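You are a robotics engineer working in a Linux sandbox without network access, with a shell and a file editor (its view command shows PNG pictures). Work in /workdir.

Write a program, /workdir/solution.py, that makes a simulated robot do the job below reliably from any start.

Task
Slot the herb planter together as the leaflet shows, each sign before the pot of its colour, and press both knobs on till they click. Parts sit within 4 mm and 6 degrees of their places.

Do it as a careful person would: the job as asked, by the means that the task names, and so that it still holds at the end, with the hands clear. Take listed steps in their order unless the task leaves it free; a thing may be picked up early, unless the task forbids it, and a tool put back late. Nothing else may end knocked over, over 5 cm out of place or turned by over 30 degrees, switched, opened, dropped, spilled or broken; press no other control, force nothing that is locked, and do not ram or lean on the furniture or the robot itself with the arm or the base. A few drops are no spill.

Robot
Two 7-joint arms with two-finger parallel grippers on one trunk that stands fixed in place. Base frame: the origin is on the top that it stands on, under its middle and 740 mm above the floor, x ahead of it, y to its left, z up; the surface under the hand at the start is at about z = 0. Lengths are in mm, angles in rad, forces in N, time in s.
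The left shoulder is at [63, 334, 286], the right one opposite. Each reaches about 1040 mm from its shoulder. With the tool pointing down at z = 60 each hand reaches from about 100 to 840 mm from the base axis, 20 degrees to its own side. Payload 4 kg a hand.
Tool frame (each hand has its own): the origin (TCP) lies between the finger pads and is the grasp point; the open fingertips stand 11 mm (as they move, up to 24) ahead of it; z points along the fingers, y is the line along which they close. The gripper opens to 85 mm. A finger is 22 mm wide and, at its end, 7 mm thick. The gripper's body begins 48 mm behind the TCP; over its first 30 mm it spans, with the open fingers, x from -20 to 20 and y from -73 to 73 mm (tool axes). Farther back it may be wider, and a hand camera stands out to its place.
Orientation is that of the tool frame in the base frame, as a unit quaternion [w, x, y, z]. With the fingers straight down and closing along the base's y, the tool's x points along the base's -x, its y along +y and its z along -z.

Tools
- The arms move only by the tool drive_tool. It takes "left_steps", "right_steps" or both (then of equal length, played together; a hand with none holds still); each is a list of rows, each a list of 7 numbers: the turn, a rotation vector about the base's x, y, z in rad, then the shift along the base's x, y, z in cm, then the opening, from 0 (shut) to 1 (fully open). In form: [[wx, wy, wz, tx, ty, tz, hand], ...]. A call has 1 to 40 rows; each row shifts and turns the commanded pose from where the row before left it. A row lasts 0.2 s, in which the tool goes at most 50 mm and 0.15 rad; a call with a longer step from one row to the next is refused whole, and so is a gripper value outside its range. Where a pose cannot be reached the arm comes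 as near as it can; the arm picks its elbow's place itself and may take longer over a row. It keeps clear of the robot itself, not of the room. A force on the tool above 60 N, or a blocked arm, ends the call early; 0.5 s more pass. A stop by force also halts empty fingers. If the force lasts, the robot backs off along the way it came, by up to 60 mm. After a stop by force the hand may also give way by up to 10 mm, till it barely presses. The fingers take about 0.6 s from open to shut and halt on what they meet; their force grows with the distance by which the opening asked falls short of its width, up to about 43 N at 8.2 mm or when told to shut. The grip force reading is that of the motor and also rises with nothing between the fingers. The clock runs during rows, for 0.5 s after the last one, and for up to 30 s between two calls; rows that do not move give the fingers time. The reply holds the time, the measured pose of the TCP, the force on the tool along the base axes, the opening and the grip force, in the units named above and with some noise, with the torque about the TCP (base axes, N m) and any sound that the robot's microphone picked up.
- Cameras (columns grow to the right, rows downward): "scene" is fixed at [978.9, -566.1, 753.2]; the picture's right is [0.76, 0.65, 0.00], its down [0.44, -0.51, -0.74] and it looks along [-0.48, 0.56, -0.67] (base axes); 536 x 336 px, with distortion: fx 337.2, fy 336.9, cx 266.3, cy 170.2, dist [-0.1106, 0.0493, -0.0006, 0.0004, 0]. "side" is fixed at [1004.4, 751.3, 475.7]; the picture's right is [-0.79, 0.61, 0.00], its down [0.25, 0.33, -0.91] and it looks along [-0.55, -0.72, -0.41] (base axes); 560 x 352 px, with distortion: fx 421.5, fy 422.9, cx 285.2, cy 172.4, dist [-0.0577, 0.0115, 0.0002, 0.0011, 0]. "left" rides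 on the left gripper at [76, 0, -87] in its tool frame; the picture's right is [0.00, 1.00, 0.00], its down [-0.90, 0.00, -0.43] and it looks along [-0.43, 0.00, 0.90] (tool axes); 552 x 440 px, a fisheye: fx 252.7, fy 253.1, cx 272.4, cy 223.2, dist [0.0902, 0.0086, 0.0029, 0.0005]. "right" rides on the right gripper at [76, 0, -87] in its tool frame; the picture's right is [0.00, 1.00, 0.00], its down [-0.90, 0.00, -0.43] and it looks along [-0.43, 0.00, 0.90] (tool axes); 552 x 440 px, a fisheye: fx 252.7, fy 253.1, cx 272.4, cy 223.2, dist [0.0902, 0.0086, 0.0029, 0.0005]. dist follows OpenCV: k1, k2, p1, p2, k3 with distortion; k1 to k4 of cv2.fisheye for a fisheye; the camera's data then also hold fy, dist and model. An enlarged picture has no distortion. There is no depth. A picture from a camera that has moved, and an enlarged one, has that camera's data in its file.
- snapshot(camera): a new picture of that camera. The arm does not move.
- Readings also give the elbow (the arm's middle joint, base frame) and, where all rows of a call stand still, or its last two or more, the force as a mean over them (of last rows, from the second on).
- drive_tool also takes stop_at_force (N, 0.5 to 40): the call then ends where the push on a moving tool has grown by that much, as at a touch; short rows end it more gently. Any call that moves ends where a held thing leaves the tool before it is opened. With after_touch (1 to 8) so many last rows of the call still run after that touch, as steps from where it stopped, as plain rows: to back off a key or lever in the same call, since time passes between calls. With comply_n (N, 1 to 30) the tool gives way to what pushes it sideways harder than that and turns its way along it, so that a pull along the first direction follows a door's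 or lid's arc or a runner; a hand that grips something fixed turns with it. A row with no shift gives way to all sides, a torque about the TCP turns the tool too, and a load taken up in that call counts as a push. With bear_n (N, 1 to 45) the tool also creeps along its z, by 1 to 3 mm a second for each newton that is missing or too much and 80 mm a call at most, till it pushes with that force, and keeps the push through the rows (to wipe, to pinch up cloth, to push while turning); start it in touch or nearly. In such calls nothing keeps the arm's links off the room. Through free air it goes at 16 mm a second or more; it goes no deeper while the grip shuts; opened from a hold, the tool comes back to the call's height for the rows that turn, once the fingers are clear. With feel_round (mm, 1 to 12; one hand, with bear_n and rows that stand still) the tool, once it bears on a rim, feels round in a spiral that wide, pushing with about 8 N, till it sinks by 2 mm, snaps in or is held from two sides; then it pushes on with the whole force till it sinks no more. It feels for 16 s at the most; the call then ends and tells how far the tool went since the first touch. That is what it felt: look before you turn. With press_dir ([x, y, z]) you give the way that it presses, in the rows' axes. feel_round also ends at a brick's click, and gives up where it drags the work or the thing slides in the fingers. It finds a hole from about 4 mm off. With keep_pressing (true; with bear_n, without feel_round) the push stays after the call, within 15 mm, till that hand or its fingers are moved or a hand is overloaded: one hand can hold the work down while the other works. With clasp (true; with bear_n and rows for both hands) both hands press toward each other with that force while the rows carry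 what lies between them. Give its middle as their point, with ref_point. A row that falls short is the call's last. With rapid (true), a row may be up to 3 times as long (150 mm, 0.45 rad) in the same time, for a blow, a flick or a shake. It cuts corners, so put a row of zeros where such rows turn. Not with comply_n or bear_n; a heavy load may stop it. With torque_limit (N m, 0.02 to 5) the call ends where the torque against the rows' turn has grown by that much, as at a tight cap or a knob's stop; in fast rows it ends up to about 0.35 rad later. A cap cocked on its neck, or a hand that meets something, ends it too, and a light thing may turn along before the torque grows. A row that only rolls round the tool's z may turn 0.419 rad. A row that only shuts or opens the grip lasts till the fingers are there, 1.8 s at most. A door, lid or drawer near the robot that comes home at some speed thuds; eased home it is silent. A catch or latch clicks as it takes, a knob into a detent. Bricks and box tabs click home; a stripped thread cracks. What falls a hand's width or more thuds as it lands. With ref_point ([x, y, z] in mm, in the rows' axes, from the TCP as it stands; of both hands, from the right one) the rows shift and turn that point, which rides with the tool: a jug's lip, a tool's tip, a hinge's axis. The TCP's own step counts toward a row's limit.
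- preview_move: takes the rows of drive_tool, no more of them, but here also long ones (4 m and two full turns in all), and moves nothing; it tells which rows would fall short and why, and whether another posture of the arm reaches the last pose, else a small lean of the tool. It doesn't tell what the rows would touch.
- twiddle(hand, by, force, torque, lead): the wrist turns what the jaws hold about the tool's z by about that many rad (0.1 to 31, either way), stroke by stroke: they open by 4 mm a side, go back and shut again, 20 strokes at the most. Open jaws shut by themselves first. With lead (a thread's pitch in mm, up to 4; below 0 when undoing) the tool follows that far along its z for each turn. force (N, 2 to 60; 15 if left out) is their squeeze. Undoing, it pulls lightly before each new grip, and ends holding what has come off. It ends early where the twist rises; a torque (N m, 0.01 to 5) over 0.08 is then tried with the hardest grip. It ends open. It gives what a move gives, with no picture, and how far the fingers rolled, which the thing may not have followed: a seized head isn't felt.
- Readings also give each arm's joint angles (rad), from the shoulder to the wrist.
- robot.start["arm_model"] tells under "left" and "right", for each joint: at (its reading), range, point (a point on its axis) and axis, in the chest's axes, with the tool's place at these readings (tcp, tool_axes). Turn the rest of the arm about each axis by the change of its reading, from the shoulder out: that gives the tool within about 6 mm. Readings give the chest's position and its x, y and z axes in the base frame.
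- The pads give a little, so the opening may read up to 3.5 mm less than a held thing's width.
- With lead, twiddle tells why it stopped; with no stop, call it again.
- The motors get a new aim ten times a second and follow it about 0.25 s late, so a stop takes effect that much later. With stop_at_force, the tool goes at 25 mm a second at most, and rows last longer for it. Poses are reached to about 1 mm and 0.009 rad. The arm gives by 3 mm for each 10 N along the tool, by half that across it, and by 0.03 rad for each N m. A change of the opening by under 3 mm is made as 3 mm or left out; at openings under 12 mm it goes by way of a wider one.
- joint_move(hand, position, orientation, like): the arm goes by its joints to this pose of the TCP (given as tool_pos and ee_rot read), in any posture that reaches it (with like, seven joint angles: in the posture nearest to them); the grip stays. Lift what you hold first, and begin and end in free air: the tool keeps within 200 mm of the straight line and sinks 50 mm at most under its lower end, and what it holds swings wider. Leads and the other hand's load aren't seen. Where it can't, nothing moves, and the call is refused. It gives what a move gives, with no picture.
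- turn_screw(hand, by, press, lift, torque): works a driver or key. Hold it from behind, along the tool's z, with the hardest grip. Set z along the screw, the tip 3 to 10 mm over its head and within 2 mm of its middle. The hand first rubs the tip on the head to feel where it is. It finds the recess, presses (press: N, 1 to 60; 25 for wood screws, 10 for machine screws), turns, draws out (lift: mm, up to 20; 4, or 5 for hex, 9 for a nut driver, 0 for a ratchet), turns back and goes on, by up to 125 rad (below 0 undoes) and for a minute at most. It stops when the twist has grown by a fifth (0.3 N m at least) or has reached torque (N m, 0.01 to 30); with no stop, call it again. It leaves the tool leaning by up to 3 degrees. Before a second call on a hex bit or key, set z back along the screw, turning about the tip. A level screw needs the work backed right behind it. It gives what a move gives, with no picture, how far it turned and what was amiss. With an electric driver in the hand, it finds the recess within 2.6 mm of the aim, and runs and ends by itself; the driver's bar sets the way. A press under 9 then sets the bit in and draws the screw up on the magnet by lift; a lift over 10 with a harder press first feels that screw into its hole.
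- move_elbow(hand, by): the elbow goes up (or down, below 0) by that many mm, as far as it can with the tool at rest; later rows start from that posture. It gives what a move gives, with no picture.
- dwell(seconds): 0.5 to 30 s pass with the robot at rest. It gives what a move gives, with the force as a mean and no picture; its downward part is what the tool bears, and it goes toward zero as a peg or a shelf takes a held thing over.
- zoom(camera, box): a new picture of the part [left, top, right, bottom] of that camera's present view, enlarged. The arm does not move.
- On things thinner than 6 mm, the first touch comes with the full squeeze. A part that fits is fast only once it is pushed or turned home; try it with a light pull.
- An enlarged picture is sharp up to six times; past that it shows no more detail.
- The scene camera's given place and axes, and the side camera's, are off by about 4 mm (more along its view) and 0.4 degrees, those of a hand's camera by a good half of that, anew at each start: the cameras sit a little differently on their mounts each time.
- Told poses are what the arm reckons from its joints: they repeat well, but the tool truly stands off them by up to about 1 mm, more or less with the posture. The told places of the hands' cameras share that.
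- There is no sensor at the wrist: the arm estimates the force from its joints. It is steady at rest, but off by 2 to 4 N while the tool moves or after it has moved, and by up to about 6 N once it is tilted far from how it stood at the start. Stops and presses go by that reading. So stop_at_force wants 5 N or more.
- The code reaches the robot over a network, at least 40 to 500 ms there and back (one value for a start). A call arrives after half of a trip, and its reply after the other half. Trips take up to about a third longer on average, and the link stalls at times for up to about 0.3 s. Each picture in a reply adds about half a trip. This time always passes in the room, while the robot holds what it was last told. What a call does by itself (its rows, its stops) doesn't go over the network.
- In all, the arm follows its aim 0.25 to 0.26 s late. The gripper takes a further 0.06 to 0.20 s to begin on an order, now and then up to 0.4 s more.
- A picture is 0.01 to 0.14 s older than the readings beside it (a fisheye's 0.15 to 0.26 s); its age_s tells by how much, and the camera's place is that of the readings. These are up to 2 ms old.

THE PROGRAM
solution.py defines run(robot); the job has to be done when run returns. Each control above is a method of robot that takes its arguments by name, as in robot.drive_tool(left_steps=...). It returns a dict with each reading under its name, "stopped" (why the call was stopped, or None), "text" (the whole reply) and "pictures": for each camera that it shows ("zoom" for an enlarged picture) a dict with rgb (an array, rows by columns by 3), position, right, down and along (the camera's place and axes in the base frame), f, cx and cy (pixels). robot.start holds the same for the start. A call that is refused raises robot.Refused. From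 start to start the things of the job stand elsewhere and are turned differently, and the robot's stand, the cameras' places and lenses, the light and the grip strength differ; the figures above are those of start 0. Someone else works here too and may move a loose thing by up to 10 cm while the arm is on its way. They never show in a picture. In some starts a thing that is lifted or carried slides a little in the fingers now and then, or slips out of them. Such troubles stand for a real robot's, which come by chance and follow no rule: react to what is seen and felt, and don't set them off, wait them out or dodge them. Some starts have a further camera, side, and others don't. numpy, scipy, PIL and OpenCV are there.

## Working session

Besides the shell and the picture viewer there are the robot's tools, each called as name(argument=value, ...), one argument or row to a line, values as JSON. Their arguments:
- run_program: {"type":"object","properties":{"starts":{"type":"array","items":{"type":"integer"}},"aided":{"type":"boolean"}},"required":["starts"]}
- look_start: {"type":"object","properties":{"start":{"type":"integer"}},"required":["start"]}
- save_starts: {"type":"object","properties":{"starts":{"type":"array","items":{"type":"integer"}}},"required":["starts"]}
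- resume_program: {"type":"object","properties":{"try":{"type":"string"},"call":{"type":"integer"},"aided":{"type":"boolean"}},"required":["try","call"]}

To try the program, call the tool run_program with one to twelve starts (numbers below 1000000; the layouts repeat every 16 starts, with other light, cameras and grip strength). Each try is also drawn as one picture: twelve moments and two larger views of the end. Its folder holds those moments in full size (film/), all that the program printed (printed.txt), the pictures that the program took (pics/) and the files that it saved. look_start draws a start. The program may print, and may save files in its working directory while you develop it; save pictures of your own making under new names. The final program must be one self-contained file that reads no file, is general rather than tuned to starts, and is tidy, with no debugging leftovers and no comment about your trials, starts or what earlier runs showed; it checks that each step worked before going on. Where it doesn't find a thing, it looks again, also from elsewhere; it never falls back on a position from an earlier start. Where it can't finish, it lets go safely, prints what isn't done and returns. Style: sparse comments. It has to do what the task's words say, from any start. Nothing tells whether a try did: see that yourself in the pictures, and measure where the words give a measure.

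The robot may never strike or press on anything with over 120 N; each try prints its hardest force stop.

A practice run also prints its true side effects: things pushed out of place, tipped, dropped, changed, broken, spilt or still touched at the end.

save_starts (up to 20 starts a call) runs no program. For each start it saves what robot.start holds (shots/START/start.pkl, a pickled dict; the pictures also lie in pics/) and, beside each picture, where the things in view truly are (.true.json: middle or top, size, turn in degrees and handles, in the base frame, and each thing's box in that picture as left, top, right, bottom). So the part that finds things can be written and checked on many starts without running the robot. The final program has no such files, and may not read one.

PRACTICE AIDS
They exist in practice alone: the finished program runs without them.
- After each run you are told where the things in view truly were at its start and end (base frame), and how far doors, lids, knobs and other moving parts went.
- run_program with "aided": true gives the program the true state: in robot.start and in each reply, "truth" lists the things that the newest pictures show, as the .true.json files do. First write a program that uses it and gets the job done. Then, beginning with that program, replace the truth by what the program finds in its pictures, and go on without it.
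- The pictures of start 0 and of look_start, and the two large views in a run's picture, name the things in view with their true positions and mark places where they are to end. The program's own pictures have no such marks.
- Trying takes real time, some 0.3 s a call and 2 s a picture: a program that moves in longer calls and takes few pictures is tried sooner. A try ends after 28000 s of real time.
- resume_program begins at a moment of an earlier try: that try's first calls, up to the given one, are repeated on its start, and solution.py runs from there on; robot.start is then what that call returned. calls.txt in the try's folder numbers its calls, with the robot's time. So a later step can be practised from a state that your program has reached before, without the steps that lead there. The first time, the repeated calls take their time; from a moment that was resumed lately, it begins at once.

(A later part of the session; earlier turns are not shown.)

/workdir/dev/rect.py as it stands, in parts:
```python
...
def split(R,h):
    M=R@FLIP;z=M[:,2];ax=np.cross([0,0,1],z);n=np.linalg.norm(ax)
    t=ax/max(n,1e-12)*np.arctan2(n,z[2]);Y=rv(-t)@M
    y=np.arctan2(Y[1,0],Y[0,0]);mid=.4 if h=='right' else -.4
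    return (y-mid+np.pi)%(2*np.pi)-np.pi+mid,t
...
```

```bash
cd /workdir; cat src/a_shapes.py src/b_fit.py
```

```text
"""Slots the herb planter together, guided by fitting part models to camera pictures."""
from functools import lru_cache

import cv2
import numpy as np
from scipy.spatial.transform import Rotation

X, Y, Z = np.eye(3)
HANDS = ("left", "right")
COLOURS = ("green", "orange", "purple")
MATERIALS = ("wood", "burnt", "black", "board") + COLOURS
WOOD, BURNT, BLACK, BOARD = range(4)


# ---------------------------------------------------------------- poses (4 x 4, mm)

def pose(rotation=np.eye(3), position=(0, 0, 0)):
    T = np.eye(4)
    T[:3, :3], T[:3, 3] = rotation, position
    return T


def shift(x=0.0, y=0.0, z=0.0):
    return pose(position=(x, y, z))


def rot(vector):
    return Rotation.from_rotvec(vector).as_matrix()


def rotvec(R):
    return Rotation.from_matrix(R).as_rotvec()


def turn(axis, degrees):
    return pose(rot(axis * np.radians(degrees)))


def inv(T):
    return pose(T[:3, :3].T, -T[:3, :3].T @ T[:3, 3])


def apply(T, points):
    return np.asarray(points) @ T[:3, :3].T + T[:3, 3]


def norm(v):
    return np.linalg.norm(v, axis=-1)


def unit(v):
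    return v / np.maximum(norm(v), 1e-12)[..., None]


def heading(T):
    return np.degrees(np.arctan2(T[1, 0], T[0, 0]))


def angle(a, b):
    return np.degrees(np.arccos(np.clip(unit(a) @ unit(b), -1, 1)))


def swing(a, b):
    """The shortest turn, as a rotation vector, that takes direction a to b."""
    return unit(np.cross(a, b)) * np.radians(angle(a, b))


DOWN = turn(X, 180)


def downward(position, yaw):
    return shift(*position) @ turn(Z, yaw) @ DOWN


# ---------------------------------------------------------------- shapes

def rectangle(x, y, width, depth):
    return [(x + i * width / 2, y + j * depth / 2) for i, j in ((-1, -1), (1, -1), (1, 1), (-1, 1))]


def circle(x, y, radius, count=32):
    return [(x + radius * np.cos(a), y + radius * np.sin(a)) for a in np.arange(count) * 2 * np.pi / count]


def mirrored(half, about=0.0):
    return [(about + p[0], *p[1:]) for p in half] + [(about - p[0], *p[1:]) for p in half[::-1]]


def edge_samples(a, b, normals, materials, sharp, step):
    """Rows of: point, tangent, both faces' normals, their materials, whether the edge is sharp."""
    count = max(1, round(norm(b - a) / step))
    points = a + (b - a) * ((np.arange(count) + 0.5) / count)[:, None]
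    return np.hstack([points, np.tile(np.r_[unit(b - a), normals[0], normals[1], materials, sharp], (count, 1))])


class Profile:
    """Signed distance to a flat outline with holes; negative inside."""
    SCALE, RIM = 4, 16

    def __init__(self, loops):
        loops = [np.array([p[:2] for p in loop], float) for loop in loops]
        self.lo, self.hi = loops[0].min(0), loops[0].max(0)
        self.origin = self.lo - self.RIM
        mask = np.zeros(((self.hi - self.lo + 2 * self.RIM) * self.SCALE).astype(int)[::-1], np.uint8)
        cv2.fillPoly(mask, [np.round((p - self.origin) * self.SCALE).astype(np.int32) for p in loops], 1)
        outer, inner = (cv2.distanceTransform(m, cv2.DIST_L2, 5) for m in (1 - mask, mask))
        self.field = (outer - np.maximum(inner - 1, 0)) / self.SCALE

    def distance(self, u, v):
        col = np.clip((u - self.origin[0]) * self.SCALE + 0.5, 0, self.field.shape[1] - 1).astype(int)
        row = np.clip((v - self.origin[1]) * self.SCALE + 0.5, 0, self.field.shape[0] - 1).astype(int)
        return self.field[row, col]


class Slab:
    """A sheet cut to an anticlockwise outline. A corner's third value is its own thickness."""

    def __init__(self, outline, thickness, frame, face, rim, holes=(), step=2.0):
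        self.profile, self.half, self.frame = Profile([outline, *holes]), thickness / 2, frame
        self.lo, self.hi = np.r_[self.profile.lo, -self.half], np.r_[self.profile.hi, self.half]
        edges, skin = [], []
        for loop in [outline] + [hole[::-1] for hole in holes]:
            top = np.array([(p[0], p[1], (p[2] if len(p) > 2 else thickness) / 2) for p in loop])
            low = top * (1, 1, -1)
            out = unit(np.cross(top - np.roll(top, 1, 0), Z))
            for i in range(len(top)):
                for ring, side in ((top, Z), (low, -Z)):
                    edges.append(edge_samples(ring[i - 1], ring[i], (side, out[i]), (face, rim), 1, step))
                skin += [np.r_[p[:2], 0, out[i], rim] for p in edges[-1][::2]]
                sharp = out[i - 1] @ out[i] < 0.9
                edges.append(edge_samples(low[i - 1], top[i - 1], (out[i - 1], out[i]), (rim, rim), sharp, step))
        u, v = np.meshgrid(*(np.linspace(a + 1.5, b - 1.5, 2 + int((b - a) / step / 2))
                             for a, b in zip(self.lo[:2], self.hi[:2])))
        inner = self.profile.distance(u, v) < -1
        for side in (1, -1):
            rest = np.tile((side * self.half, 0, 0, side, face), (inner.sum(), 1))
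            skin.append(np.column_stack([u[inner], v[inner], rest]))
        self.edges, self.skin = np.vstack(edges), np.vstack(skin)

    def distance(self, p):
        return np.maximum(self.profile.distance(p[..., 0], p[..., 1]), np.abs(p[..., 2]) - self.half)


class Lathe:
    """A solid of revolution about z; the (radius, z) section runs anticlockwise."""
    FACETS = 48

    def __init__(self, section, material, step):
        self.profile, self.frame = Profile([mirrored(section)]), np.eye(4)
        radius, height = self.profile.hi
        self.lo, self.hi = np.array([-radius, -radius, 0]), np.array([radius, radius, height])
        ring = np.array([(r, 0, z) for r, z in [(0, section[0][1]), *section, (0, section[-1][1])]], float)
        out = unit(np.cross(Y, np.diff(ring, axis=0)))
        half, both = rot(Z * np.pi / self.FACETS), (material, material)
        edges = [np.r_[ring[i], Y, out[i - 1], out[i], both, 1] for i in range(1, len(out))]
        skin = []
        for i, n in enumerate(out):
            line = edge_samples(ring[i], ring[i + 1], (half @ n, half.T @ n), both, 0, step)
            skin += [np.r_[p[:3], n, material] for p in line[::2]]
            if n[0] > 0.1:
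                edges.append(line)
        turns = [turn(Z, 360 * k / self.FACETS) for k in range(self.FACETS)]
        self.edges = np.vstack([moved(T, np.vstack(edges), 3) for T in turns])
        self.skin = np.vstack([moved(T, np.vstack(skin), 1) for T in turns[::2]])

    def distance(self, p):
        return self.profile.distance(np.hypot(p[..., 0], p[..., 1]), p[..., 2])


def moved(T, rows, directions):
    rows = rows.copy()
    rows[:, :3] = apply(T, rows[:, :3])
    for k in range(3, 3 + 3 * directions, 3):
        rows[:, k:k + 3] = rows[:, k:k + 3] @ T[:3, :3].T
    return rows


class Shape:
    def __init__(self, *solids):
        self.solids = solids
        edges = [moved(s.frame, s.edges, 3) for s in solids]
        for i, solid in enumerate(solids):
            for other in solids:
                if other is not solid:
                    edges[i] = edges[i][other.distance(apply(inv(other.frame), edges[i][:, :3])) > 0.3]
        self.edges = np.vstack(edges)
        self.skin = np.vstack([moved(s.frame, s.skin, 1) for s in solids])
        self.points = np.vstack([self.edges[self.edges[:, 14] > 0, :3], self.skin[:, :3]])
        self.lo, self.hi = self.points.min(0), self.points.max(0)
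        self.middle, self.radius = (self.lo + self.hi) / 2, norm(self.hi - self.lo) / 2

    def distance(self, points):
        return np.min([s.distance(apply(inv(s.frame), points)) for s in self.solids], axis=0)

    def hides(self, T, eye, points):
        """Which points this shape, at pose T, hides from the eye."""
        hidden = np.zeros(len(points), bool)
        for solid in self.solids:
            local = inv(T @ solid.frame)
            p = apply(local, points)
            ray = apply(local, eye) - p + 1e-9
            a, b = (solid.lo - p) / ray, (solid.hi - p) / ray
            near, far = np.minimum(a, b).max(1).clip(0), np.maximum(a, b).min(1).clip(None, 1)
            hit = np.flatnonzero((near < far) & ~hidden)
            t = near[hit, None] + (far - near)[hit, None] * np.linspace(0.1, 0.99, 32) ** 2
            hidden[hit] = (solid.distance(p[hit, None] + t[..., None] * ray[hit, None]) < -0.2).any(1)
        return hidden


def block(x, y, width, depth, bottom, top, face=BLACK, rim=BLACK, holes=()):
    return Slab(rectangle(x, y, width, depth), top - bottom, shift(z=(top + bottom) / 2), face, rim, holes)


def tenon(frame, at, width, thickness, root, tip, bevel):
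    neck = tip + np.sign(root - tip) * bevel * 1.75
    half = [(width / 2 - bevel, tip, thickness - 2 * bevel), (width / 2, neck), (width / 2, root)]
    return Slab(mirrored(half if tip < root else half[::-1], at), thickness, frame, WOOD, WOOD, step=1.2)


ACROSS, ALONG = pose(np.column_stack([Y, Z, X])), turn(X, 90)


@lru_cache(None)
def shape_of(kind, colour=None):
    """A part's frame has x along the planter, z up and its origin under the part's middle."""
    ends = (-110, 110)
    if kind == "floor":
        slots = [rectangle(x, y, 6.6, 20.6) for x in ends for y in (-24, 24)]
        return Shape(block(0, 0, 250, 104, 6, 18, WOOD, BURNT, slots))
    if kind == "panel":
        half = [(50, 11), (50, 53), (46, 53), (44.3, 50), (44.3, 35), (37.7, 35), (37.7, 50), (36, 53),
                (14, 53), (14, 127), (10, 131)]
        return Shape(Slab(mirrored(half), 6, ACROSS, WOOD, BURNT), tenon(ACROSS, 0, 10, 6, 131, 150, 1.3),
                     *(tenon(ACROSS, y, 20, 6, 11, 0, 1.3) for y in (-24, 24)))
    if kind == "rail":
        half = [(105, 0), (106.7, 3), (106.7, 18), (113.3, 18), (113.3, 3), (115, 0), (125, 0), (125, 36)]
        return Shape(Slab(mirrored(half), 6, ALONG, WOOD, BURNT))
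    if kind == "deck":
        holes = [rectangle(x, 0, 7, 29) for x in ends]
        for x in (-68, 0, 68):
            holes += [circle(x, 6, 26.4), rectangle(x, -31, 12.8, 5.8)]
        return Shape(block(0, 0, 250, 104, 0, 6, WOOD, BURNT, holes))
    if kind == "bar":
        return Shape(block(0, 0, 250, 26, 0, 9, WOOD, BURNT, [rectangle(x, 0, 6.8, 10.8) for x in ends]))
    if kind == "pot":
        section = [(21, 0), (26, 50), (28, 50), (28, 62), (24.5, 62), (19, 3)]
        return Shape(Lathe(section, MATERIALS.index(colour), 4))
    if kind == "sign":
        plate = Slab(mirrored([(26, 30), (26, 50), (22, 54)]), 5, ALONG, MATERIALS.index(colour), BURNT, step=1.2)
        return Shape(plate, tenon(ALONG, 0, 12, 5, 30, 0, 0.75))
    if kind == "knob":
        return Shape(Lathe([(6, 11), (7, 0), (11, 0), (11, 14), (8, 17)], BLACK, 1.5))
    if kind == "pot board":
        return Shape(block(0, 0, 270, 260, 0, 6, BOARD, BURNT),
                     *(block(x + dx, 66, 4, 70, 6, 28) for x in (62.5, 110.5) for dx in (-5.5, 5.5)),
                     *(block(x, y, 20, 14, 6, 24) for x, y in ((-101.5, -76), (-29.5, -62), (42.5, -76))))
    if kind == "rail board":
        return Shape(block(0, 0, 270, 260, 0, 6, BOARD, BURNT),
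                     *(block(x, y + dy, 16, 5, 6, 20) for x in (-60, 60) for y in (76, 114) for dy in (-6, 6)))


def reach(opening):
    """How far the fingertips stand ahead of the TCP."""
    return np.sqrt(56.6 ** 2 - (opening / 2 - 6.3) ** 2) - 32.6


@lru_cache(None)
def palm():
    return (Slab(mirrored([(42, -95), (42, -75), (22, -47)]), 44, ACROSS, BLACK, BLACK, step=5),
            Slab(circle(0, 0, 46, 12), 265, shift(z=-227.5), BLACK, BLACK, step=10),
            block(-45, 0, 26, 36, -125, -83), block(77, 0, 40, 34, -125, -90))


@lru_cache(32)
def gripper_shape(opening):
    y, tip = opening / 2, reach(opening)
    elbow = -60 - 0.35 * opening
    links = [(y, tip - 38), (y, tip - 46), (min(y + 2, 22), -50), (40, -88), (64 + y / 7, elbow - 10),
             (65 + y / 6, elbow), (y + 33, tip - 46), (y + 14, tip - 38)]
    outlines = ((rectangle(y + 3.5, tip - 19, 7, 38), 22, 1.5), (rectangle(y + 10.5, tip - 22, 7, 32), 15, 2),
                (links, 36, 4))
    return Shape(*palm(), *(Slab(outline, width, turn(Z, side) @ ACROSS, BLACK, BLACK, step=step)
                            for side in (0, 180) for outline, width, step in outlines))


class Part:
    def __init__(self, kind, colour=None):
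        self.kind, self.colour, self.shape = kind, colour, shape_of(kind, colour)
        self.name = f"{colour} {kind}" if colour else kind
        self.T = None
        self.seat = None

    @property
    def middle(self):
        return apply(self.T, self.shape.middle)

    @property
    def points(self):
        return apply(self.T, self.shape.points)


# ---------------------------------------------------------------- fitting models to pictures

class View:
    """An enlarged (pinhole) picture, its camera's pose and the grippers that may block it."""

    def __init__(self, camera, picture, mount, grippers):
        self.camera, self.grippers = camera, grippers
        self.told = camera_pose(picture)
        self.T = self.told @ mount
        self.f, self.centre = picture["f"], np.array([picture["cx"], picture["cy"]])
        self.rgb = cv2.GaussianBlur(np.asarray(picture["rgb"], np.float32), (0, 0), 0.7)
        self.size = np.array(self.rgb.shape[1::-1])

    @property
    def eye(self):
        return self.T[:3, 3]

    def project(self, points):
        p = apply(inv(self.T), points)
        depth = np.maximum(p[..., 2], 1)
        return p[..., :2] / depth[..., None] * self.f + self.centre, depth

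    def sees(self, points, blockers):
        pixel, _ = self.project(points)
        seen = ((pixel > 4) & (pixel < self.size - 5)).all(1)
        for shape, T in self.grippers + blockers:
            index = np.flatnonzero(seen)
            off_ray = np.cross(unit(points[index] - self.eye), apply(T, shape.middle) - self.eye)
            index = index[norm(off_ray) < shape.radius]
            if len(index):
                seen[index] = ~shape.hides(T, self.eye, points[index])
        return seen

    def sample(self, pixels):
        return cv2.remap(self.rgb, pixels.astype(np.float32), None, cv2.INTER_LINEAR, borderMode=cv2.BORDER_REPLICATE)


def camera_pose(picture):
    axes = np.column_stack([picture["right"], picture["down"], picture["along"]])
    return pose(rot(rotvec(axes)), picture["position"])


class Outline:
    """The edges of a part that show in a view, each with the picture's edges that lie near it."""
    PEAKS = 4

    def __init__(self, view, part, blockers, span):
        self.view, self.part = view, part
        e = part.shape.edges
        to_eye = unit(apply(inv(part.T), view.eye) - e[:, :3])
        front = np.column_stack([(e[:, 6:9] * to_eye).sum(1), (e[:, 9:12] * to_eye).sum(1)]) > 0
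        crease = front.all(1) & (e[:, 14] > 0) & ((e[:, 12] != e[:, 13]) | (part.kind == "pot"))
        keep = np.flatnonzero(crease | (front[:, 0] != front[:, 1]))
        keep = keep[view.sees(apply(part.T, e[keep, :3]), blockers)]
        e, front, to_eye, crease = e[keep], front[keep], to_eye[keep], crease[keep]
        self.local = e[:, :3]
        self.pixel, depth = view.project(apply(part.T, self.local))
        self.scale = view.f / depth
        along = view.project(apply(part.T, self.local + e[:, 3:6]))[0] - self.pixel
        self.length = np.minimum(norm(along), 1.5) / 1.5
        along = unit(along)
        self.normal = along[:, ::-1] * (1, -1)
        if not len(e):
            return
        # The normal points away from the first face that is turned to the camera.
        other = np.where(front[:, :1], e[:, 9:12], e[:, 6:9])
        outward = view.project(apply(part.T, self.local + other))[0] - self.pixel
        self.normal *= np.where((outward * self.normal).sum(1) < 0, -1, 1)[:, None]
        inner = np.where(front[:, 0], e[:, 12], e[:, 13])
        polarity = np.isin(inner, (BURNT, BLACK)) * 1 - (crease & (inner == WOOD))
        self.scan(along, polarity, int(np.clip(span * self.scale.max(), 3, 40)) + 3)

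    def scan(self, along, polarity, span):
        offsets = np.arange(-span, span + 1)
        line = self.pixel[:, None] + offsets[:, None] * self.normal[:, None]
        a, b, c = (self.view.sample(line + k * along[:, None]) for k in (-1.5, 0, 1.5))
        mean = (a + b + c) / 3
        step = (mean[:, 2:] - mean[:, :-2]) / 2
        slope, sideways = norm(step), norm(c - a)[:, 1:-1] / 3
        contrast = slope / (norm(mean[:, 1:-1]) + 40)
        strength = np.clip((contrast - 0.012) / 0.05, 0, 1) * (sideways < 0.5 * slope + 1)
        strength *= np.where(polarity[:, None] * step[..., 1] < -0.3 * slope, 0.25, 1)
        before, here, after = slope[:, :-2], slope[:, 1:-1], slope[:, 2:]
        strength = strength[:, 1:-1] * ((here >= before) & (here > after))
        strongest = cv2.dilate(here, np.ones((1, 9), np.uint8))
        strength *= np.clip(2 * here / (strongest + 1e-6), 0, 1) ** 2
        place = offsets[2:-2] + 0.5 * (after - before) / np.maximum(2 * here - before - after, 1e-6)
        best = np.argsort(-strength, 1)[:, :self.PEAKS]
        self.peaks, self.strength = (np.take_along_axis(m, best, 1) for m in (place.clip(-99, 99), strength))

    def match(self, tolerance):
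        """Per point: how many pixels off the likeliest edge lies, and how much it counts."""
        pixel, _ = self.view.project(apply(self.part.T, self.local))
        off = self.peaks - ((pixel - self.pixel) * self.normal).sum(1)[:, None]
        width = np.maximum(tolerance * self.scale, 0.8)[:, None]
        weight = self.strength * np.exp(-0.5 * (off / width) ** 2)
        best = (np.arange(len(off)), weight.argmax(1))
        return off[best], weight[best] * self.length

    def gradients(self):
        """The points, and how their pixels move along the normals as they shift in the base frame."""
        points = apply(self.part.T, self.local)
        pixel, depth = self.view.project(points)
        back = -((pixel - self.view.centre) * self.normal).sum(1)
        return points, np.column_stack([self.normal * self.view.f, back]) / depth[:, None] @ self.view.T[:3, :3].T


class Freedom:
    """A rigid motion that a fit may give to some parts or views.

    Its spread (three turns in degrees, three shifts in mm) counts in the axes of `frame`,
    or in each member's own axes if there is none.
    """

    def __init__(self, members, turns, shifts, frame=None):
        self.members, self.frame = members, frame
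        self.spread = np.r_[np.radians(turns) * np.ones(3), shifts * np.ones(3)] + 1e-6
        self.total = np.zeros(6)

    def jacobian(self, outline, points, gradients):
        for member, sign in ((outline.part, 1), (outline.view, -1)):
            if member in self.members:
                F = member.T if self.frame is None else self.frame
                g = sign * gradients @ F[:3, :3]
                return np.hstack([np.cross(apply(inv(F), points), g), g])
        return np.zeros((len(points), 6))

    def move(self, step):
        self.total += step
        D = pose(rot(step[:3]), step[3:])
        for member in self.members:
            member.T = member.T @ D if self.frame is None else self.frame @ D @ inv(self.frame) @ member.T


def outlines(views, parts, scene, span):
    blockers = [(p.shape, p.T) for p in dict.fromkeys([*parts, *scene]) if p.T is not None]
    found = [Outline(view, part, blockers, span) for view in views for part in parts]
    return [o for o in found if len(o.local)]


def fit(views, parts, freedoms, scene=(), tolerances=(2.0, 0.8, 0.3)):
    """Moves parts and views, within their freedoms, till the models' edges lie on the pictures'."""
    prior = np.concatenate([f.spread for f in freedoms]) ** -2.0
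    for tolerance in tolerances:
        found = outlines(views, parts, scene, 3 * tolerance)
        rows = []
        for o in found:
            points, gradients = o.gradients()
            rows.append(np.hstack([f.jacobian(o, points, gradients) for f in freedoms]))
        for shrink in (1, 1, 0.8, 0.6, 0.5):
            H, b = np.diag(prior), -prior * np.concatenate([f.total for f in freedoms])
            for o, J in zip(found, rows):
                off, weight = o.match(tolerance * shrink)
                H += J.T @ (J * weight[:, None])
                b += J.T @ (off * weight)
            for f, step in zip(freedoms, np.linalg.solve(H, b).reshape(-1, 6)):
                f.move(step)


def agreement(views, part, scene=()):
    """The share of a part's visible edges that the pictures bear out."""
    found = outlines(views, [part], scene, 1)
    return sum(o.match(0.35)[1].sum() for o in found) / (sum(o.length.sum() for o in found) + 3)
```

```bash
cd /workdir; cat src/c_rig.py dev/v1.py dev/hooks.py
```

```text
# ---------------------------------------------------------------- the robot

class Trouble(Exception):
    """A step did not work out."""


def other(hand):
    return HANDS[hand == "left"]


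def yaw_and_lean(T):
    upright = T @ DOWN
    lean = swing(Z, upright[:3, 2])
    return np.radians(heading(pose(rot(-lean)) @ upright)), lean


def lens_pixels(lens, points):
    """Where points, given in a camera's own axes, fall in its plain picture."""
    k, radius = lens.get("dist", np.zeros(4)), norm(points[:, :2])
    theta = np.arctan2(radius, points[:, 2])
    t = theta.clip(0, 1.3) if lens.get("model") == "fisheye" else np.tan(theta.clip(0, 0.9))
    flat = unit(points[:, :2]) * (t * (1 + k[0] * t ** 2 + k[1] * t ** 4))[:, None]
    return flat * (lens["f"], lens.get("fy", lens["f"])) + (lens["cx"], lens["cy"])


class Rig:
    def __init__(self, robot):
        self.robot, self.state = robot, robot.start
        self.lenses = robot.start["pictures"]
        self.fixed = [name for name in self.lenses if name not in HANDS]
        self.mount = {name: np.eye(4) for name in self.lenses}
        self.bracket = {hand: inv(self.tool(hand)) @ camera_pose(self.lenses[hand]) for hand in HANDS}
        self.aim = {hand: self.tool(hand) for hand in HANDS}
        self.jaws = {hand: min(85.0, self.opening(hand)) for hand in HANDS}

    def tool(self, hand):
        w, *xyz = self.state[f"{hand}_ee_rot"]
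        return pose(Rotation.from_quat([*xyz, w]).as_matrix(), self.state[f"{hand}_tool_pos"])

    def opening(self, hand):
        return self.state[f"{hand}_opening"]

    def force(self, hand):
        return np.array(self.state[f"{hand}_wrist_force"])

    def heard(self, word):
        return word in self.state["text"].lower()

    def wrist_middle(self, hand):
        """The tool's yaw at which the last joint is in the middle of its range."""
        last = self.state[f"{hand}_joint angles"][6]
        return yaw_and_lean(self.aim[hand])[0] + (last if hand == "left" else -last)

    def path(self, hand, goals, speed):
        """Row by row poses through the goals, easing in and out and turning the way the wrist allows."""
        middle, poses = self.wrist_middle(hand), [self.aim[hand]]
        yaw, lean = yaw_and_lean(poses[0])
        for goal in goals:
            start = poses[-1][:3, 3]
            new_yaw, new_lean = yaw_and_lean(goal)
            new_yaw = (new_yaw - middle + np.pi) % (2 * np.pi) - np.pi + middle
            rows = max(norm(goal[:3, 3] - start) / (0.2 * speed), (abs(new_yaw - yaw) + norm(new_lean - lean)) / 0.145)
            pace = np.r_[0.3, 0.7, np.ones(max(0, int(np.ceil(rows - 2)))), 0.7, 0.3] if rows > 0.3 else np.ones(1)
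            for s in np.cumsum(pace) / pace.sum():
                R = rot(lean + s * (new_lean - lean)) @ rot(Z * (yaw + s * (new_yaw - yaw)))
                poses.append(pose(R, start + s * (goal[:3, 3] - start)) @ DOWN)
            yaw, lean = new_yaw, new_lean
        return poses[1:]

    def drive(self, hand, poses, **options):
        """Plays the poses; tells whether all were played."""
        for first in range(0, len(poses), 40):
            chunk = [self.aim[hand], *poses[first:first + 40]]
            rows = [np.r_[rotvec(b[:3, :3] @ a[:3, :3].T), (b - a)[:3, 3] / 10, self.jaws[hand] / 85].round(6).tolist()
                    for a, b in zip(chunk, chunk[1:])]
            self.state = self.robot.drive_tool(**{f"{hand}_steps": rows}, **options)
            aim, here = chunk[-1], self.tool(hand)
            twist, offset = rotvec(here[:3, :3] @ aim[:3, :3].T), (here - aim)[:3, 3]
            if self.state["stopped"] or "bear_n" in options or norm(twist) > 0.1 or norm(offset) > 20:
                self.aim[hand] = here
            elif norm(self.force(hand)) < 5:
                share = 1.0 if norm(offset) > 2.5 else 0.2
                self.aim[hand] = pose(rot(share * twist) @ aim[:3, :3], aim[:3, 3] + share * offset)
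            else:
                self.aim[hand] = aim
            if self.state["stopped"]:
                return False
        return True

    def move(self, hand, *goals, speed=200):
        done = self.drive(hand, self.path(hand, goals, speed) + [goals[-1]])
        miss = inv(goals[-1]) @ self.tool(hand)
        if not done or norm(miss[:3, 3]) > 5 or norm(rotvec(miss[:3, :3])) > 0.05:
            raise Trouble(f"the {hand} hand did not get where it was sent")

    def creep(self, hand, goal, force, speed=25):
        """Moves till the goal or a touch; tells whether the way was free."""
        return self.drive(hand, self.path(hand, [goal], speed), stop_at_force=force)

    def grip(self, hand, opening):
        self.jaws[hand] = float(np.clip(opening, 0, 85))
        self.drive(hand, [self.aim[hand]] * 2)

    def view(self, camera, points, margin=12):
        """An enlarged picture of the points, or None if they are out of the camera's sight."""
        lens = self.lenses[camera]
        told = self.tool(camera) @ self.bracket[camera] if camera in HANDS else camera_pose(lens)
        local = apply(inv(told @ self.mount[camera]), np.atleast_2d(points))
        pixels, pad = lens_pixels(lens, local), (margin * lens["f"] / norm(local))[:, None]
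        size = np.array(lens["rgb"].shape[1::-1])
        lo, hi = (pixels - pad).min(0).clip(0, size), (pixels + pad).max(0).clip(0, size)
        if (hi - lo).min() < 4:
            return None
        aspect = np.ones(2) if camera in HANDS else size / size[0]
        half = np.minimum(aspect * max(((hi - lo) / aspect).max(), size[0] / 7), size) / 2
        centre = ((lo + hi) / 2).clip(half, size - half)
        reply = self.robot.zoom(camera=camera, box=np.r_[centre - half, centre + half].round(1).tolist())
        grippers = [(gripper_shape(round(self.opening(hand))), self.tool(hand)) for hand in HANDS]
        return View(camera, reply["pictures"]["zoom"], self.mount[camera], grippers)

    def views(self, cameras, points, margin=12):
        return [v for v in (self.view(camera, points, margin) for camera in cameras) if v]


POT_BOARD={"panel":[(62.5,66,6),(110.5,66,6)],"pot":[(-97.5,90,6),(-9.5,90,6),(-53.5,14,6)],"sign":[(-101.5,-76,6),(-29.5,-62,6),(42.5,-76,6)]}
# fingertip place in the part's frame, tool yaw, width, spare opening, travel from first entry
GRIPS={"panel":((0,0,90),90,6,18,11),"rail":((0,0,10),0,6,16,36),"deck":((34,6,-8),90,19,16,97),"pot":((0,0,50),0,56,14,48),
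       "sign":((0,0,36),0,5,14,30),"bar":((0,0,-7),0,26,12,19),"knob":((0,0,3),0,22,14,10)}
PARK={"left":downward((430,370,320),30),"right":downward((430,-330,320),30)}
def desc(T): return f'{T[:3,3]} yaw {heading(T):.2f} up {np.degrees(T[:2,2])}'
def dd(D): return f'{D[:3,3]} {np.degrees(rotvec(D[:3,:3]))}'
class Job:
    def __init__(s,robot):
        s.rig=Rig(robot);P=Part
        s.floor=P('floor');s.panels=[P('panel'),P('panel')];s.rails=[P('rail'),P('rail')];s.deck=P('deck');s.bar=P('bar')
        s.pots=[P('pot',c) for c in COLOURS];s.signs=[P('sign',c) for c in COLOURS];s.knobs=[P('knob'),P('knob')]
        s.all=[s.floor,s.panels[0],s.rails[0],s.panels[1],s.rails[1],s.deck,s.bar,s.pots[0],s.signs[0],s.pots[1],s.signs[1],s.pots[2],s.signs[2],*s.knobs]
        s.order=[*s.panels,*s.rails,s.deck,*s.pots,*s.signs,s.bar,*s.knobs]
        seats=[(-110,0,7),(110,0,7),(0,41,24),(0,-41,24),(0,0,60),(-68,6,18),(0,6,18),(68,6,18),(-68,-31,36),(0,-31,36),(68,-31,36),(0,0,138),(-110,0,147),(110,0,147)]
        for p,c in zip(s.order,seats):p.seat=shift(*c)
        s.floor.seat=np.eye(4);s.built=[s.floor]
    def true(s,p):
        t=s.rig.state['truth'][s.all.index(p)]
        return shift(*t['centre'])@turn(Z,t['yaw'])@shift(z=-p.shape.hi[2]/2),t['tilt']
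    def refresh(s,p):
        T,tilt=s.true(p)
        if p.T is None or norm(apply(T,p.shape.middle)-p.middle)>3:
            if p.T is not None: print('   MOVED',p.name,apply(T,p.shape.middle)-p.middle,tilt)
            p.T=T;return True
    def calibrate(s):
        r=s.rig;allv=[];fr=[];c=s.floor.middle
        for h,yaws in(('right',(100,20,-60)),('left',(60,-20,-100))):
            r.move(other(h),shift(z=max(0,320-r.aim[other(h)][2,3]))@r.aim[other(h)],PARK[other(h)]);vs=[]
            r.move(h,downward((c[0],c[1],300),yaws[0]))
            for y in yaws:
                r.move(h,downward((c[0],c[1],130),y)@shift(x=-15))
                v=[w for x in(-70,70) for w in r.views([h],apply(s.floor.T,(x,0,18)),75)];vs+=v
                fr.append(Freedom(v,.02,.15))
            fr+=[Freedom(vs,.25,2.5),Freedom(vs,.05,.5,s.floor.T.copy())];allv+=vs
        r.move('left',downward((c[0],c[1],300),0),PARK['left'])
        for v in r.views(r.fixed,s.floor.points,30): fr.append(Freedom([v],.4,4));allv.append(v)
        fr.append(Freedom([s.floor],(0,0,2),(4,4,0)))
        fit(allv,[s.floor],fr,s.all,(6,3,1,.3))
        for f in fr:
            if f.spread[3]>2 and isinstance(f.members[0],View):
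                cam=f.members[0].camera;r.mount[cam]=pose(rot(f.total[:3]),f.total[3:]);print(cam,dd(r.mount[cam]),(r.bracket[cam]@r.mount[cam])[:3,3] if cam in HANDS else '')
        print('floor',desc(s.floor.T),np.array([agreement([v],s.floor,s.all) for v in allv]))
    def mates(s,p):
        k=p.kind;x,y,z=p.seat[:3,3]
        if k=='panel': return [(0,u,0) for u in(-24,24)],[apply(s.floor.T,(x,u,18)) for u in(-24,24)]
        if k=='rail': return [(u,0,0) for u in(-110,110)],[apply(q.T,(0,y,53)) for q in s.panels]
        if k in('deck','bar'): return [(u,0,0) for u in(-110,110)],[apply(q.T,(0,0,150)) for q in s.panels]
        if k in('pot','sign'): return [(0,0,0)],[apply(s.deck.T,(x,y,6))]
        return [(0,0,0)],[apply(s.panels[int(x>0)].T,(0,0,150))]
    def entry(s,p):
        a,b=map(np.array,s.mates(p));yaw=heading(s.floor.T)
        if len(a)>1: yaw=np.degrees(np.arctan2(*(b[1]-b[0])[1::-1])-np.arctan2(*(a[1]-a[0])[1::-1]))
        return shift(*b.mean(0))@turn(Z,yaw)
    def gauge(s,h,p,held=True):
        r=s.rig;old=s.floor.T.copy();s.refresh(s.floor)
        flat=shift(*s.floor.T[:2,3])@turn(Z,heading(s.floor.T))
        for q in s.built: q.T=flat@inv(old)@q.T if q.kind=='panel' else flat@q.seat
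        if held: s.refresh(p)
        a,b=s.mates(p);pts=np.vstack([p.points,b])
        own=r.views([h],pts,25)+[v for m in (b if p.kind!='panel' else [np.array(b)]) for v in r.views([h],m,35)]
        far=r.views(r.fixed,np.vstack([pts,s.floor.points]),10)
        fr=[Freedom([v],.03,.7) for v in far]+[Freedom(s.built,(.1,.1,1),(2,2,.7),flat)]
        for q in s.built[1:]:
            fr.append(Freedom([q],(.1,1,.3),(.2,.2,.1),q.T@shift(z=11)) if q.kind=='panel' else Freedom([q],(.5 if q.kind!='deck' else .05,.05,.2),(.4,.4,.1)))
        ps=s.built+[p]*held
        if held: fr.append(Freedom([p],2,2,r.tool(h)))
        fit(own+far,ps,fr,s.all)
        print('   ag',np.array([agreement([v],p,s.all) for v in own+far]))
        dbg(p.name,own+far,ps,s.all)
    def do(s,p):
        r=s.rig;h='right' if p.kind in('rail','deck','bar') else 'left';print('==',p.name,r.state['t'],NCALL[0])
        if norm((r.tool(other(h))-PARK[other(h)])[:3,3])>20: r.move(other(h),shift(z=300-r.aim[other(h)][2,3])@r.aim[other(h)],PARK[other(h)])
        tip,yaw,w,spare,travel=GRIPS[p.kind]
        G=downward(tip,-yaw)@shift(z=-reach(w))
        r.jaws[h]=w+spare
        for k in range(3):
            s.refresh(p)
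            if p.kind in('pot','knob'): p.T=shift(*p.T[:3,3])@turn(Z,90 if p.kind=='knob' else 45)
            if s.true(p)[1]>30 or (s.true(p)[1]>8 and p.kind!='knob'): raise Trouble('tipped')
            over=p.T@G;over[2,3]=p.points[:,2].max()+50
            hi=lambda T:shift(z=max(0,240-T[2,3]))@T
            r.move(h,hi(r.aim[h]),hi(over),over)
            if not s.refresh(p):break
        own=r.views([h],p.points,15);far=r.views(r.fixed,p.points,30)
        fit(own+far,[p],[Freedom([v],.1,1.5) for v in far]+[Freedom([p],(15,15,0) if p.kind=='knob' else (.5,.5,2),(2,2,.7),p.T@shift(z=p.shape.middle[2]))],s.all,(3,2,.8,.3))
        print('   pick',desc(p.T),'true',s.true(p)[0][:3,3],s.true(p)[1],np.array([agreement([v],p,s.all) for v in own+far]));dbg('pick '+p.name,own+far,[p],s.all)
        T=p.T@G;r.move(h,T@shift(z=-(p.shape.hi[2]-tip[2]+8)),speed=100)
        if not r.creep(h,T,8): print('   touched',r.force(h),(r.tool(h)-T)[:3,3])
        r.grip(h,0);H=inv(r.tool(h))@p.T;print('   grip',r.opening(h),r.force(h))
        r.move(h,shift(z=25)@r.aim[h],speed=40)
        r.move(h,shift(z=185-25-p.T[2,3])@r.aim[h],speed=120)
        def held():
            if abs(r.opening(h)-w)>3: raise Trouble('lost')
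            p.T=r.tool(h)@H
        held()
        if s.refresh(p): H=inv(r.tool(h))@p.T
        s.refresh(s.floor)
        E=s.entry(p);r.move(h,shift(z=185-E[2,3])@E@inv(H),speed=120);held()
        if s.refresh(p): H=inv(r.tool(h))@p.T
        for up in(25,4):
            r.move(h,shift(z=up)@E@inv(H),speed=80);held();s.gauge(h,p);H0=H;H=inv(r.tool(h))@p.T;E0=E;E=s.entry(p)
            if p.kind in('pot','knob'): H=H@turn(Z,heading(E)-heading(p.T))
            print('   dH',dd(inv(H0)@H),'dE',dd(inv(E0)@E))
        a=np.array(s.mates(p)[0])
        for k in range(6):
            D=inv(shift(z=3)@E)@r.tool(h)@H;err=np.abs(apply(D,a)-a)[:,:2].max()
            if err<.5:break
            goal=shift(z=3)@E@inv(H)
            if k: goal=pose(goal[:3,:3],r.aim[h][:3,3]-.6*E[:3,:3]@D[:3,3])
            r.move(h,goal)
        print('   aligned',k,err)
        early=10.5 if p.kind=='sign' else 0
        z=(r.tool(h)@H)[2,3]-E[2,3]
        ok=r.creep(h,shift(z=-(z+travel-early+(0 if early else 3)))@r.aim[h],8,speed=15)
        left=(r.tool(h)@H)[2,3]-E[2,3]+travel
        print('   in',ok,round(left,1),r.force(h))
        if 'left the tool' in (r.state['stopped'] or ''): raise Trouble('lost')
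        if p.kind=='knob':
            for F in(15,30,45):
                r.drive(h,[r.aim[h]]*6,bear_n=F);print('   press',F,round((r.tool(h)@H)[2,3]-E[2,3]+travel,1),r.force(h),r.heard('click'),r.state['stopped'])
                if r.heard('click'):print(r.state['text']);break
            r.drive(h,[shift(z=.3*r.force(h)[2]*0)@r.aim[h]]);print('   after',r.force(h))
        r.grip(h,w+(6 if p.kind=='sign' else 10));r.move(h,shift(z=p.shape.hi[2]-tip[2]+25)@r.aim[h],speed=80)
        p.T=s.floor.T@p.seat;s.built.append(p)
        print('   true seat',dd(inv(s.true(s.floor)[0]@p.seat)@s.true(p)[0]),s.true(p)[1])
        if left>early+3 and p.kind!='knob': raise Trouble('stuck')
def run(robot):
    j=Job(robot)
    for p in j.all:j.refresh(p)
    j.calibrate()
    for p in j.order:
        for k in range(3):
            try: j.do(p);break
            except Trouble as e:
                print('TROUBLE',e)
                if str(e)!='lost' and 'left the tool' not in (j.rig.state['stopped'] or ''): return
                j.rig.state=robot.dwell(seconds=3);j.rig.views(j.rig.fixed,j.true(p)[0][:3,3],150);j.rig.state=robot.dwell(seconds=3)
                if j.true(p)[1]>8:
                    if p.kind in('panel','deck'):return
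                    break
import pickle,time,traceback,builtins
np.set_printoptions(precision=2,suppress=True,linewidth=170)
NCALL=[0];LOG=[];DBG=[];_out=open('out.txt','w')
def print(*a,**k): builtins.print(*a,**k,file=_out,flush=True)
_vi=View.__init__
def _init(self,camera,picture,mount,grippers):
    _vi(self,camera,picture,mount,grippers);self.n=NCALL[0]
View.__init__=_init
def dbg(tag,views,parts,scene):
    DBG.append((tag,NCALL[0],[(v.n,v.camera,v.T.copy()) for v in views],[(p.kind,p.colour,p.T.copy(),p in parts) for p in dict.fromkeys([*parts,*scene]) if p.T is not None]))
class Spy:
    def __init__(s,r):
        s._r=r;s.start=r.start;s.Refused=r.Refused;LOG.append((0,'start',{},{a:b for a,b in r.start.items() if a!='pictures'}))
    def __getattr__(s,name):
        def f(**k):
            r=getattr(s._r,name)(**k);NCALL[0]+=1
            LOG.append((NCALL[0],name,k,{a:b for a,b in r.items() if a!='pictures'}));return r
        return f
_run=run
def run(robot):
    t=time.time();c=time.process_time()
    try:_run(Spy(robot))
    except BaseException:
        print(traceback.format_exc());raise
    finally:
        pickle.dump(LOG,open('log.pkl','wb'));pickle.dump(DBG,open('dbg.pkl','wb'))
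        builtins.print('real %.0f s cpu %.0f s'%(time.time()-t,time.process_time()-c),open('out.txt').read().strip().split('\n')[-1])
```

```bash
cd /workdir; cat dev/tools.py dev/log.py dev/events.py mont.py show_truth.py
```

```text
import sys,json,glob,pickle,time,os
sys.path.insert(0,'/workdir')
from mont import mont
for _f in sorted(glob.glob('/workdir/src/*.py')): exec(compile(open(_f).read(),_f,'exec'))
np.set_printoptions(precision=2,suppress=True,linewidth=170)
def load(f):
    p={k:(np.array(v) if isinstance(v,list) else v) for k,v in json.load(open(f[:-4]+'.json')).items()};p['rgb']=cv2.imread(f)[...,::-1];return p
def mk(kind,c,yaw,colour=None):
    p=Part(kind,colour);p.T=shift(*c)@turn(Z,yaw);return p
def overlay(view,parts,scene=(),s=2,gam=.8):
    im=cv2.resize((255*(view.rgb[...,::-1]/255).clip(0,1)**gam).astype('u1'),None,fx=s,fy=s,interpolation=cv2.INTER_CUBIC)
    for o in outlines([view],parts,scene,1):
        off,w=o.match(.35)
        for p,k in zip(o.pixel,w/np.maximum(o.length,1e-6)):
            cv2.circle(im,tuple(np.round(((p+.5)*s-.5)*16).astype(int)),14,(0,255,0) if k>.4 else (0,0,255),-1,cv2.LINE_AA,4)
    return im
def desc(T): return f'{T[:3,3]} yaw {heading(T):.2f} up {np.degrees(T[:2,2])}'
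def rect(v,T,ur,vr,s=4,grid=10,gam=.7):
    u=np.arange(ur[0],ur[1],1/s);w=np.arange(vr[1],vr[0],-1/s);uu,vv=np.meshgrid(u,w)
    im=v.sample(v.project(apply(T,np.stack([uu,vv,0*uu],-1)))[0]);im=np.ascontiguousarray((255*(im[...,::-1]/255)**gam).astype('u1'));o=im.copy()
    for a in np.arange(np.ceil(ur[0]/grid)*grid,ur[1],grid):
        x=int(round((a-ur[0])*s));cv2.line(o,(x,0),(x,9999),(255,255,0),1);cv2.putText(im,'%g'%a,(x+2,10),0,.35,(0,255,255))
    for a in np.arange(np.ceil(vr[0]/grid)*grid,vr[1],grid):
        y=int(round((vr[1]-a)*s));cv2.line(o,(0,y),(9999,y),(255,255,0),1);cv2.putText(im,'%g'%a,(0,y-2),0,.35,(0,255,255))
    return cv2.addWeighted(im,.8,o,.2,0)
class Run:
    def __init__(s,n):
        s.dir=glob.glob(f'/workdir/runs/{int(n):03d}_*')[0];s.log=pickle.load(open(s.dir+'/log.pkl','rb'));s.dbg=pickle.load(open(s.dir+'/dbg.pkl','rb'))
        fs=sorted(glob.glob(s.dir+'/pics/*_zoom.png'),key=lambda f:int(os.path.basename(f).split('_')[0]))
        s.files=dict(zip([l[0] for l in s.log if l[1]=='zoom'],fs))
    def state(s,n): return next(l[3] for l in s.log[n::-1] if 'left_tool_pos' in l[3])
    def tool(s,n,h):
        st=s.state(n);w,*q=st[h+'_ee_rot'];return pose(Rotation.from_quat([*q,w]).as_matrix(),st[h+'_tool_pos'])
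    def view(s,n,T=None):
        st=s.state(n);v=View(s.log[n][2]['camera'],load(s.files[n]),np.eye(4),[(gripper_shape(round(st[h+'_opening'])),s.tool(n,h)) for h in HANDS]);v.n=n
        if T is not None:v.T=T.copy()
        return v
    def case(s,i):
        tag,n,vs,ps=s.dbg[i];views=[s.view(k,T) for k,c,T in vs];scene=[];parts=[]
        for kind,col,T,a in ps:
            p=Part(kind,col);p.T=T.copy();scene.append(p)
            if a:parts.append(p)
        return views,parts,scene
    def show(s,idx,out='/tmp/a.png',cols=4,w=490):
        ims=[]
        for i in idx:
            views,parts,scene=s.case(i)
            for v in views:
                im=overlay(v,parts,scene);cv2.putText(im,f'{i} {s.dbg[i][0]} {v.camera} {v.n}',(5,28),0,1,(0,255,255),2);ims.append(im)
        mont(ims,out,cols,w)
# usage: log.py RUN FROM TO hand truth-index
exec(open('/workdir/dev/tools.py').read())
r=Run(sys.argv[1]);h=sys.argv[4];i=int(sys.argv[5]) if len(sys.argv)>5 else None
for n,name,k,s in r.log[int(sys.argv[2]):int(sys.argv[3])+1]:
    if name=='zoom':continue
    t=s['truth'][i] if i is not None and 'truth' in s else None
    print(n,len(k.get(h+'_steps',[])),s['t'],s[h+'_tool_pos'],round(heading(r.tool(n,h))),'F',s[h+'_wrist_force'],s[h+'_opening'],t and (t['centre'],t['yaw'],t['tilt']),(s['stopped'] or '')[:70],s[h+'_joint angles'] if len(sys.argv)>6 else '')
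# lists what moved unheld, or slid in the fingers, in aided runs
exec(open('/workdir/dev/tools.py').read())
for a in sys.argv[1:]:
    r=Run(a);L=[l for l in r.log if 'left_tool_pos' in l[3]];print('==',os.path.basename(r.dir),L[-1][3]['t'],open(r.dir+'/out.txt').read().strip().split('\n')[-1][:80])
    for (m,_,_,a),(n,name,k,b) in zip(L,L[1:]):
        for i,(u,v) in enumerate(zip(a['truth'][:15],b['truth'])):
            c0,c1=np.array(u['centre']),np.array(v['centre'])
            if norm(c1-c0)<3:continue
            hs=[h for h in HANDS if a[h+'_grip_force']>10 and a[h+'_opening']>2 and norm(c0-a[h+'_tool_pos'])<110]
            if hs:
                h=hs[0];d=apply(inv(r.tool(n,h)),c1)-apply(inv(r.tool(m,h)),c0)
                if norm(d)>1.9 or abs(u['tilt']-v['tilt'])>1: print(f"  {n} t{b['t']:.0f} {i}:{u['name']}",'LOST' if b[h+'_opening']<2 else 'slid',d.round().astype(int),u['tilt'],v['tilt'],'mv',(np.array(b[h+'_tool_pos'])-a[h+'_tool_pos']).round().astype(int),c1 if norm(d)>30 else '')
            elif norm((c1-c0)[:2])>3: print(f"  {n} t{b['t']:.0f} {i}:{u['name']} MOVED",c0,c1,u['yaw'],v['yaw'],v['tilt'],'L',b['left_tool_pos'],'R',b['right_tool_pos'])
import sys,cv2,numpy as np
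def mont(files,out,cols=3,w=None):
    ims=[cv2.imread(f) if isinstance(f,str) else f for f in files]
    if w: ims=[cv2.resize(i,(w,int(i.shape[0]*w/i.shape[1])),interpolation=cv2.INTER_CUBIC if w>i.shape[1] else cv2.INTER_AREA) for i in ims]
    H=max(i.shape[0] for i in ims);W=max(i.shape[1] for i in ims)
    rows=(len(ims)+cols-1)//cols
    M=np.zeros((rows*H,cols*W,3),np.uint8)
    for k,i in enumerate(ims):
        M[k//cols*H:k//cols*H+i.shape[0],k%cols*W:k%cols*W+i.shape[1]]=i
        if isinstance(files[k],str): cv2.putText(M,files[k].split('/')[-1][:-4],(k%cols*W+3,k//cols*H+13),0,0.45,(0,255,255),1)
    cv2.imwrite(out,M)
if __name__=='__main__':
    mont(sys.argv[4:],sys.argv[1],int(sys.argv[2]),int(sys.argv[3]))
import json,glob,pickle
for s in range(16):
    th={}
    for f in sorted(glob.glob(f'shots/{s}/pics/*.true.json')):
        d=json.load(open(f))
        for t in d['things']:
            th[(t['name'],tuple(t['centre']))]=t
    st=pickle.load(open(f'shots/{s}/start.pkl','rb'))
    print('==',s,st['left_tool_pos'],st['right_tool_pos'],list(st['pictures']), st['chest position'], st['pictures']['scene']['position'])
    for k,t in sorted(th.items()):
        print('  ',t['name'],t['centre'],t['size'],t['yaw'],t['tilt'],{a:b for a,b in t.items() if a not in('name','centre','size','yaw','tilt','box','foot_top_z')})
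```

```bash
cd /workdir; python3 - <<'E'
import re
s=open('dev/tools.py').read()
s=s.replace("s.dir=glob.glob(f'/workdir/runs/{int(n):03d}_*')[0];","s.dir=dirs(n)[0];")
s=s.replace("class Run:","""def dirs(n):
    n=str(n)
    if '/' in n: return [n]
    a,_,b=n.partition('.');return sorted(glob.glob(f'/workdir/runs/{int(a):03d}_'+(f'*start{b}' if b else '*')),key=lambda d:int(d.split('start')[-1].split('_')[0]))
class Run:""")
open('dev/tools.py','w').write(s)
s=open('dev/events.py').read()
s=s.replace("for a in sys.argv[1:]:","for a in [d for x in sys.argv[1:] for d in dirs(x)]:")
open('dev/events.py','w').write(s)
E
python3 dev/events.py 9 10; tail -4 runs/010_start0/out.txt runs/010_start6/out.txt; ls runs/010_start0
```

```text
== 009_start2 336.5 TROUBLE the left hand did not get where it was sent
  32 t58 3:end panel MOVED [478. 437.  81.] [479. 433.  81.] 91.0 91.0 3 L [479.8, 388.8, 120.3] R [429.6, -330.0, 319.7]
  33 t60 3:end panel slid [-1 -4 23] 3 0 mv [ 0 -1 23] 
  84 t144 2:side rail slid [ 0 -1  4] 0 3 mv [-38 311  -2] 
  110 t178 4:side rail slid [ 0 -1  4] 0 3 mv [  0   0 154] 
  215 t336 11:herb pot LOST [ 19 -12 181] 0 0 mv [ -17 -103    0] [514. 193.  37.]
== 010_start0 345.1 TROUBLE the left hand did not get where it was sent
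  35 t80 1:end panel slid [-1  0  4] 0 0 mv [   6 -524    0] 
  49 t98 1:end panel slid [ 0 -3  0] 1 2 mv [0 0 0] 
== 010_start1 147.8 TROUBLE stuck
  60 t92 3:end panel slid [0 0 3] 0 0 mv [  0   0 156] 
== 010_start3 482.5 numpy.linalg.LinAlgError: SVD did not converge
  249 t385 8:basil sign slid [-1  0  0] 0 2 mv [  1  -3 -20] 
  257 t393 8:basil sign slid [ 0  0 10] 0 0 mv [0 0 0] 
  274 t420 10:thyme sign slid [0 1 0] 0 3 mv [  1  -4 -20] 
  280 t426 10:thyme sign slid [ 1  0 10] 3 0 mv [0 0 0] 
  297 t454 12:sage sign slid [1 0 0] 0 5 mv [  2  -4 -22] 
  304 t461 12:sage sign slid [ 1  0 10] 0 0 mv [0 0 0] 
== 010_start4 181.3 TROUBLE stuck
  32 t53 3:end panel MOVED [491. 425.  81.] [492. 422.  81.] 89.0 89.0 2 L [491.0, 376.4, 121.0] R [430.2, -329.7, 320.6]
  101 t145 1:end panel MOVED [560. -95.  82.] [561. -98.  82.] 114.0 114.0 2 L [430.2, 370.7, 320.1] R [478.0, -9.9, 58.4]
  101 t145 3:end panel MOVED [471. 106.  82.] [472. 103.  82.] 114.0 114.0 2 L [430.2, 370.7, 320.1] R [478.0, -9.9, 58.4]
  102 t147 1:end panel MOVED [561. -98.  82.] [560. -95.  82.] 114.0 114.0 0 L [430.2, 370.7, 320.1] R [478.0, -9.9, 58.3]
  102 t147 3:end panel MOVED [472. 103.  82.] [471. 106.  82.] 114.0 114.0 0 L [430.2, 370.7, 320.1] R [478.0, -9.9, 58.3]
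== 010_start5 451.5 numpy.linalg.LinAlgError: SVD did not converge
  177 t268 9:herb pot MOVED [410. 305.  37.] [440. 313.  37.] 90.0 91.0 0 L [409.7, 305.3, 117.9] R [430.0, -329.4, 319.2]
  185 t280 11:herb pot slid [ 2  5 22] 7 0 mv [-1 -1 20] 
  241 t358 8:basil sign slid [-1 -1  0] 0 7 mv [ -1  -6 -24] 
  252 t368 8:basil sign slid [0 1 9] 1 0 mv [0 0 0] 
  275 t399 10:thyme sign slid [ 0 -1 10] 0 0 mv [0 0 0] 
  292 t426 12:sage sign slid [1 0 1] 0 5 mv [ -1  -5 -20] 
  298 t431 12:sage sign slid [ 1  0 11] 5 0 mv [0 0 0] 
== 010_start6 65.3 TROUBLE the left hand did not get where it was sent
calls.txt
dbg.pkl
film
film.png
log.pkl
out.txt
pics
printed.txt
solution.pytail: option used in invalid context -- 4
```

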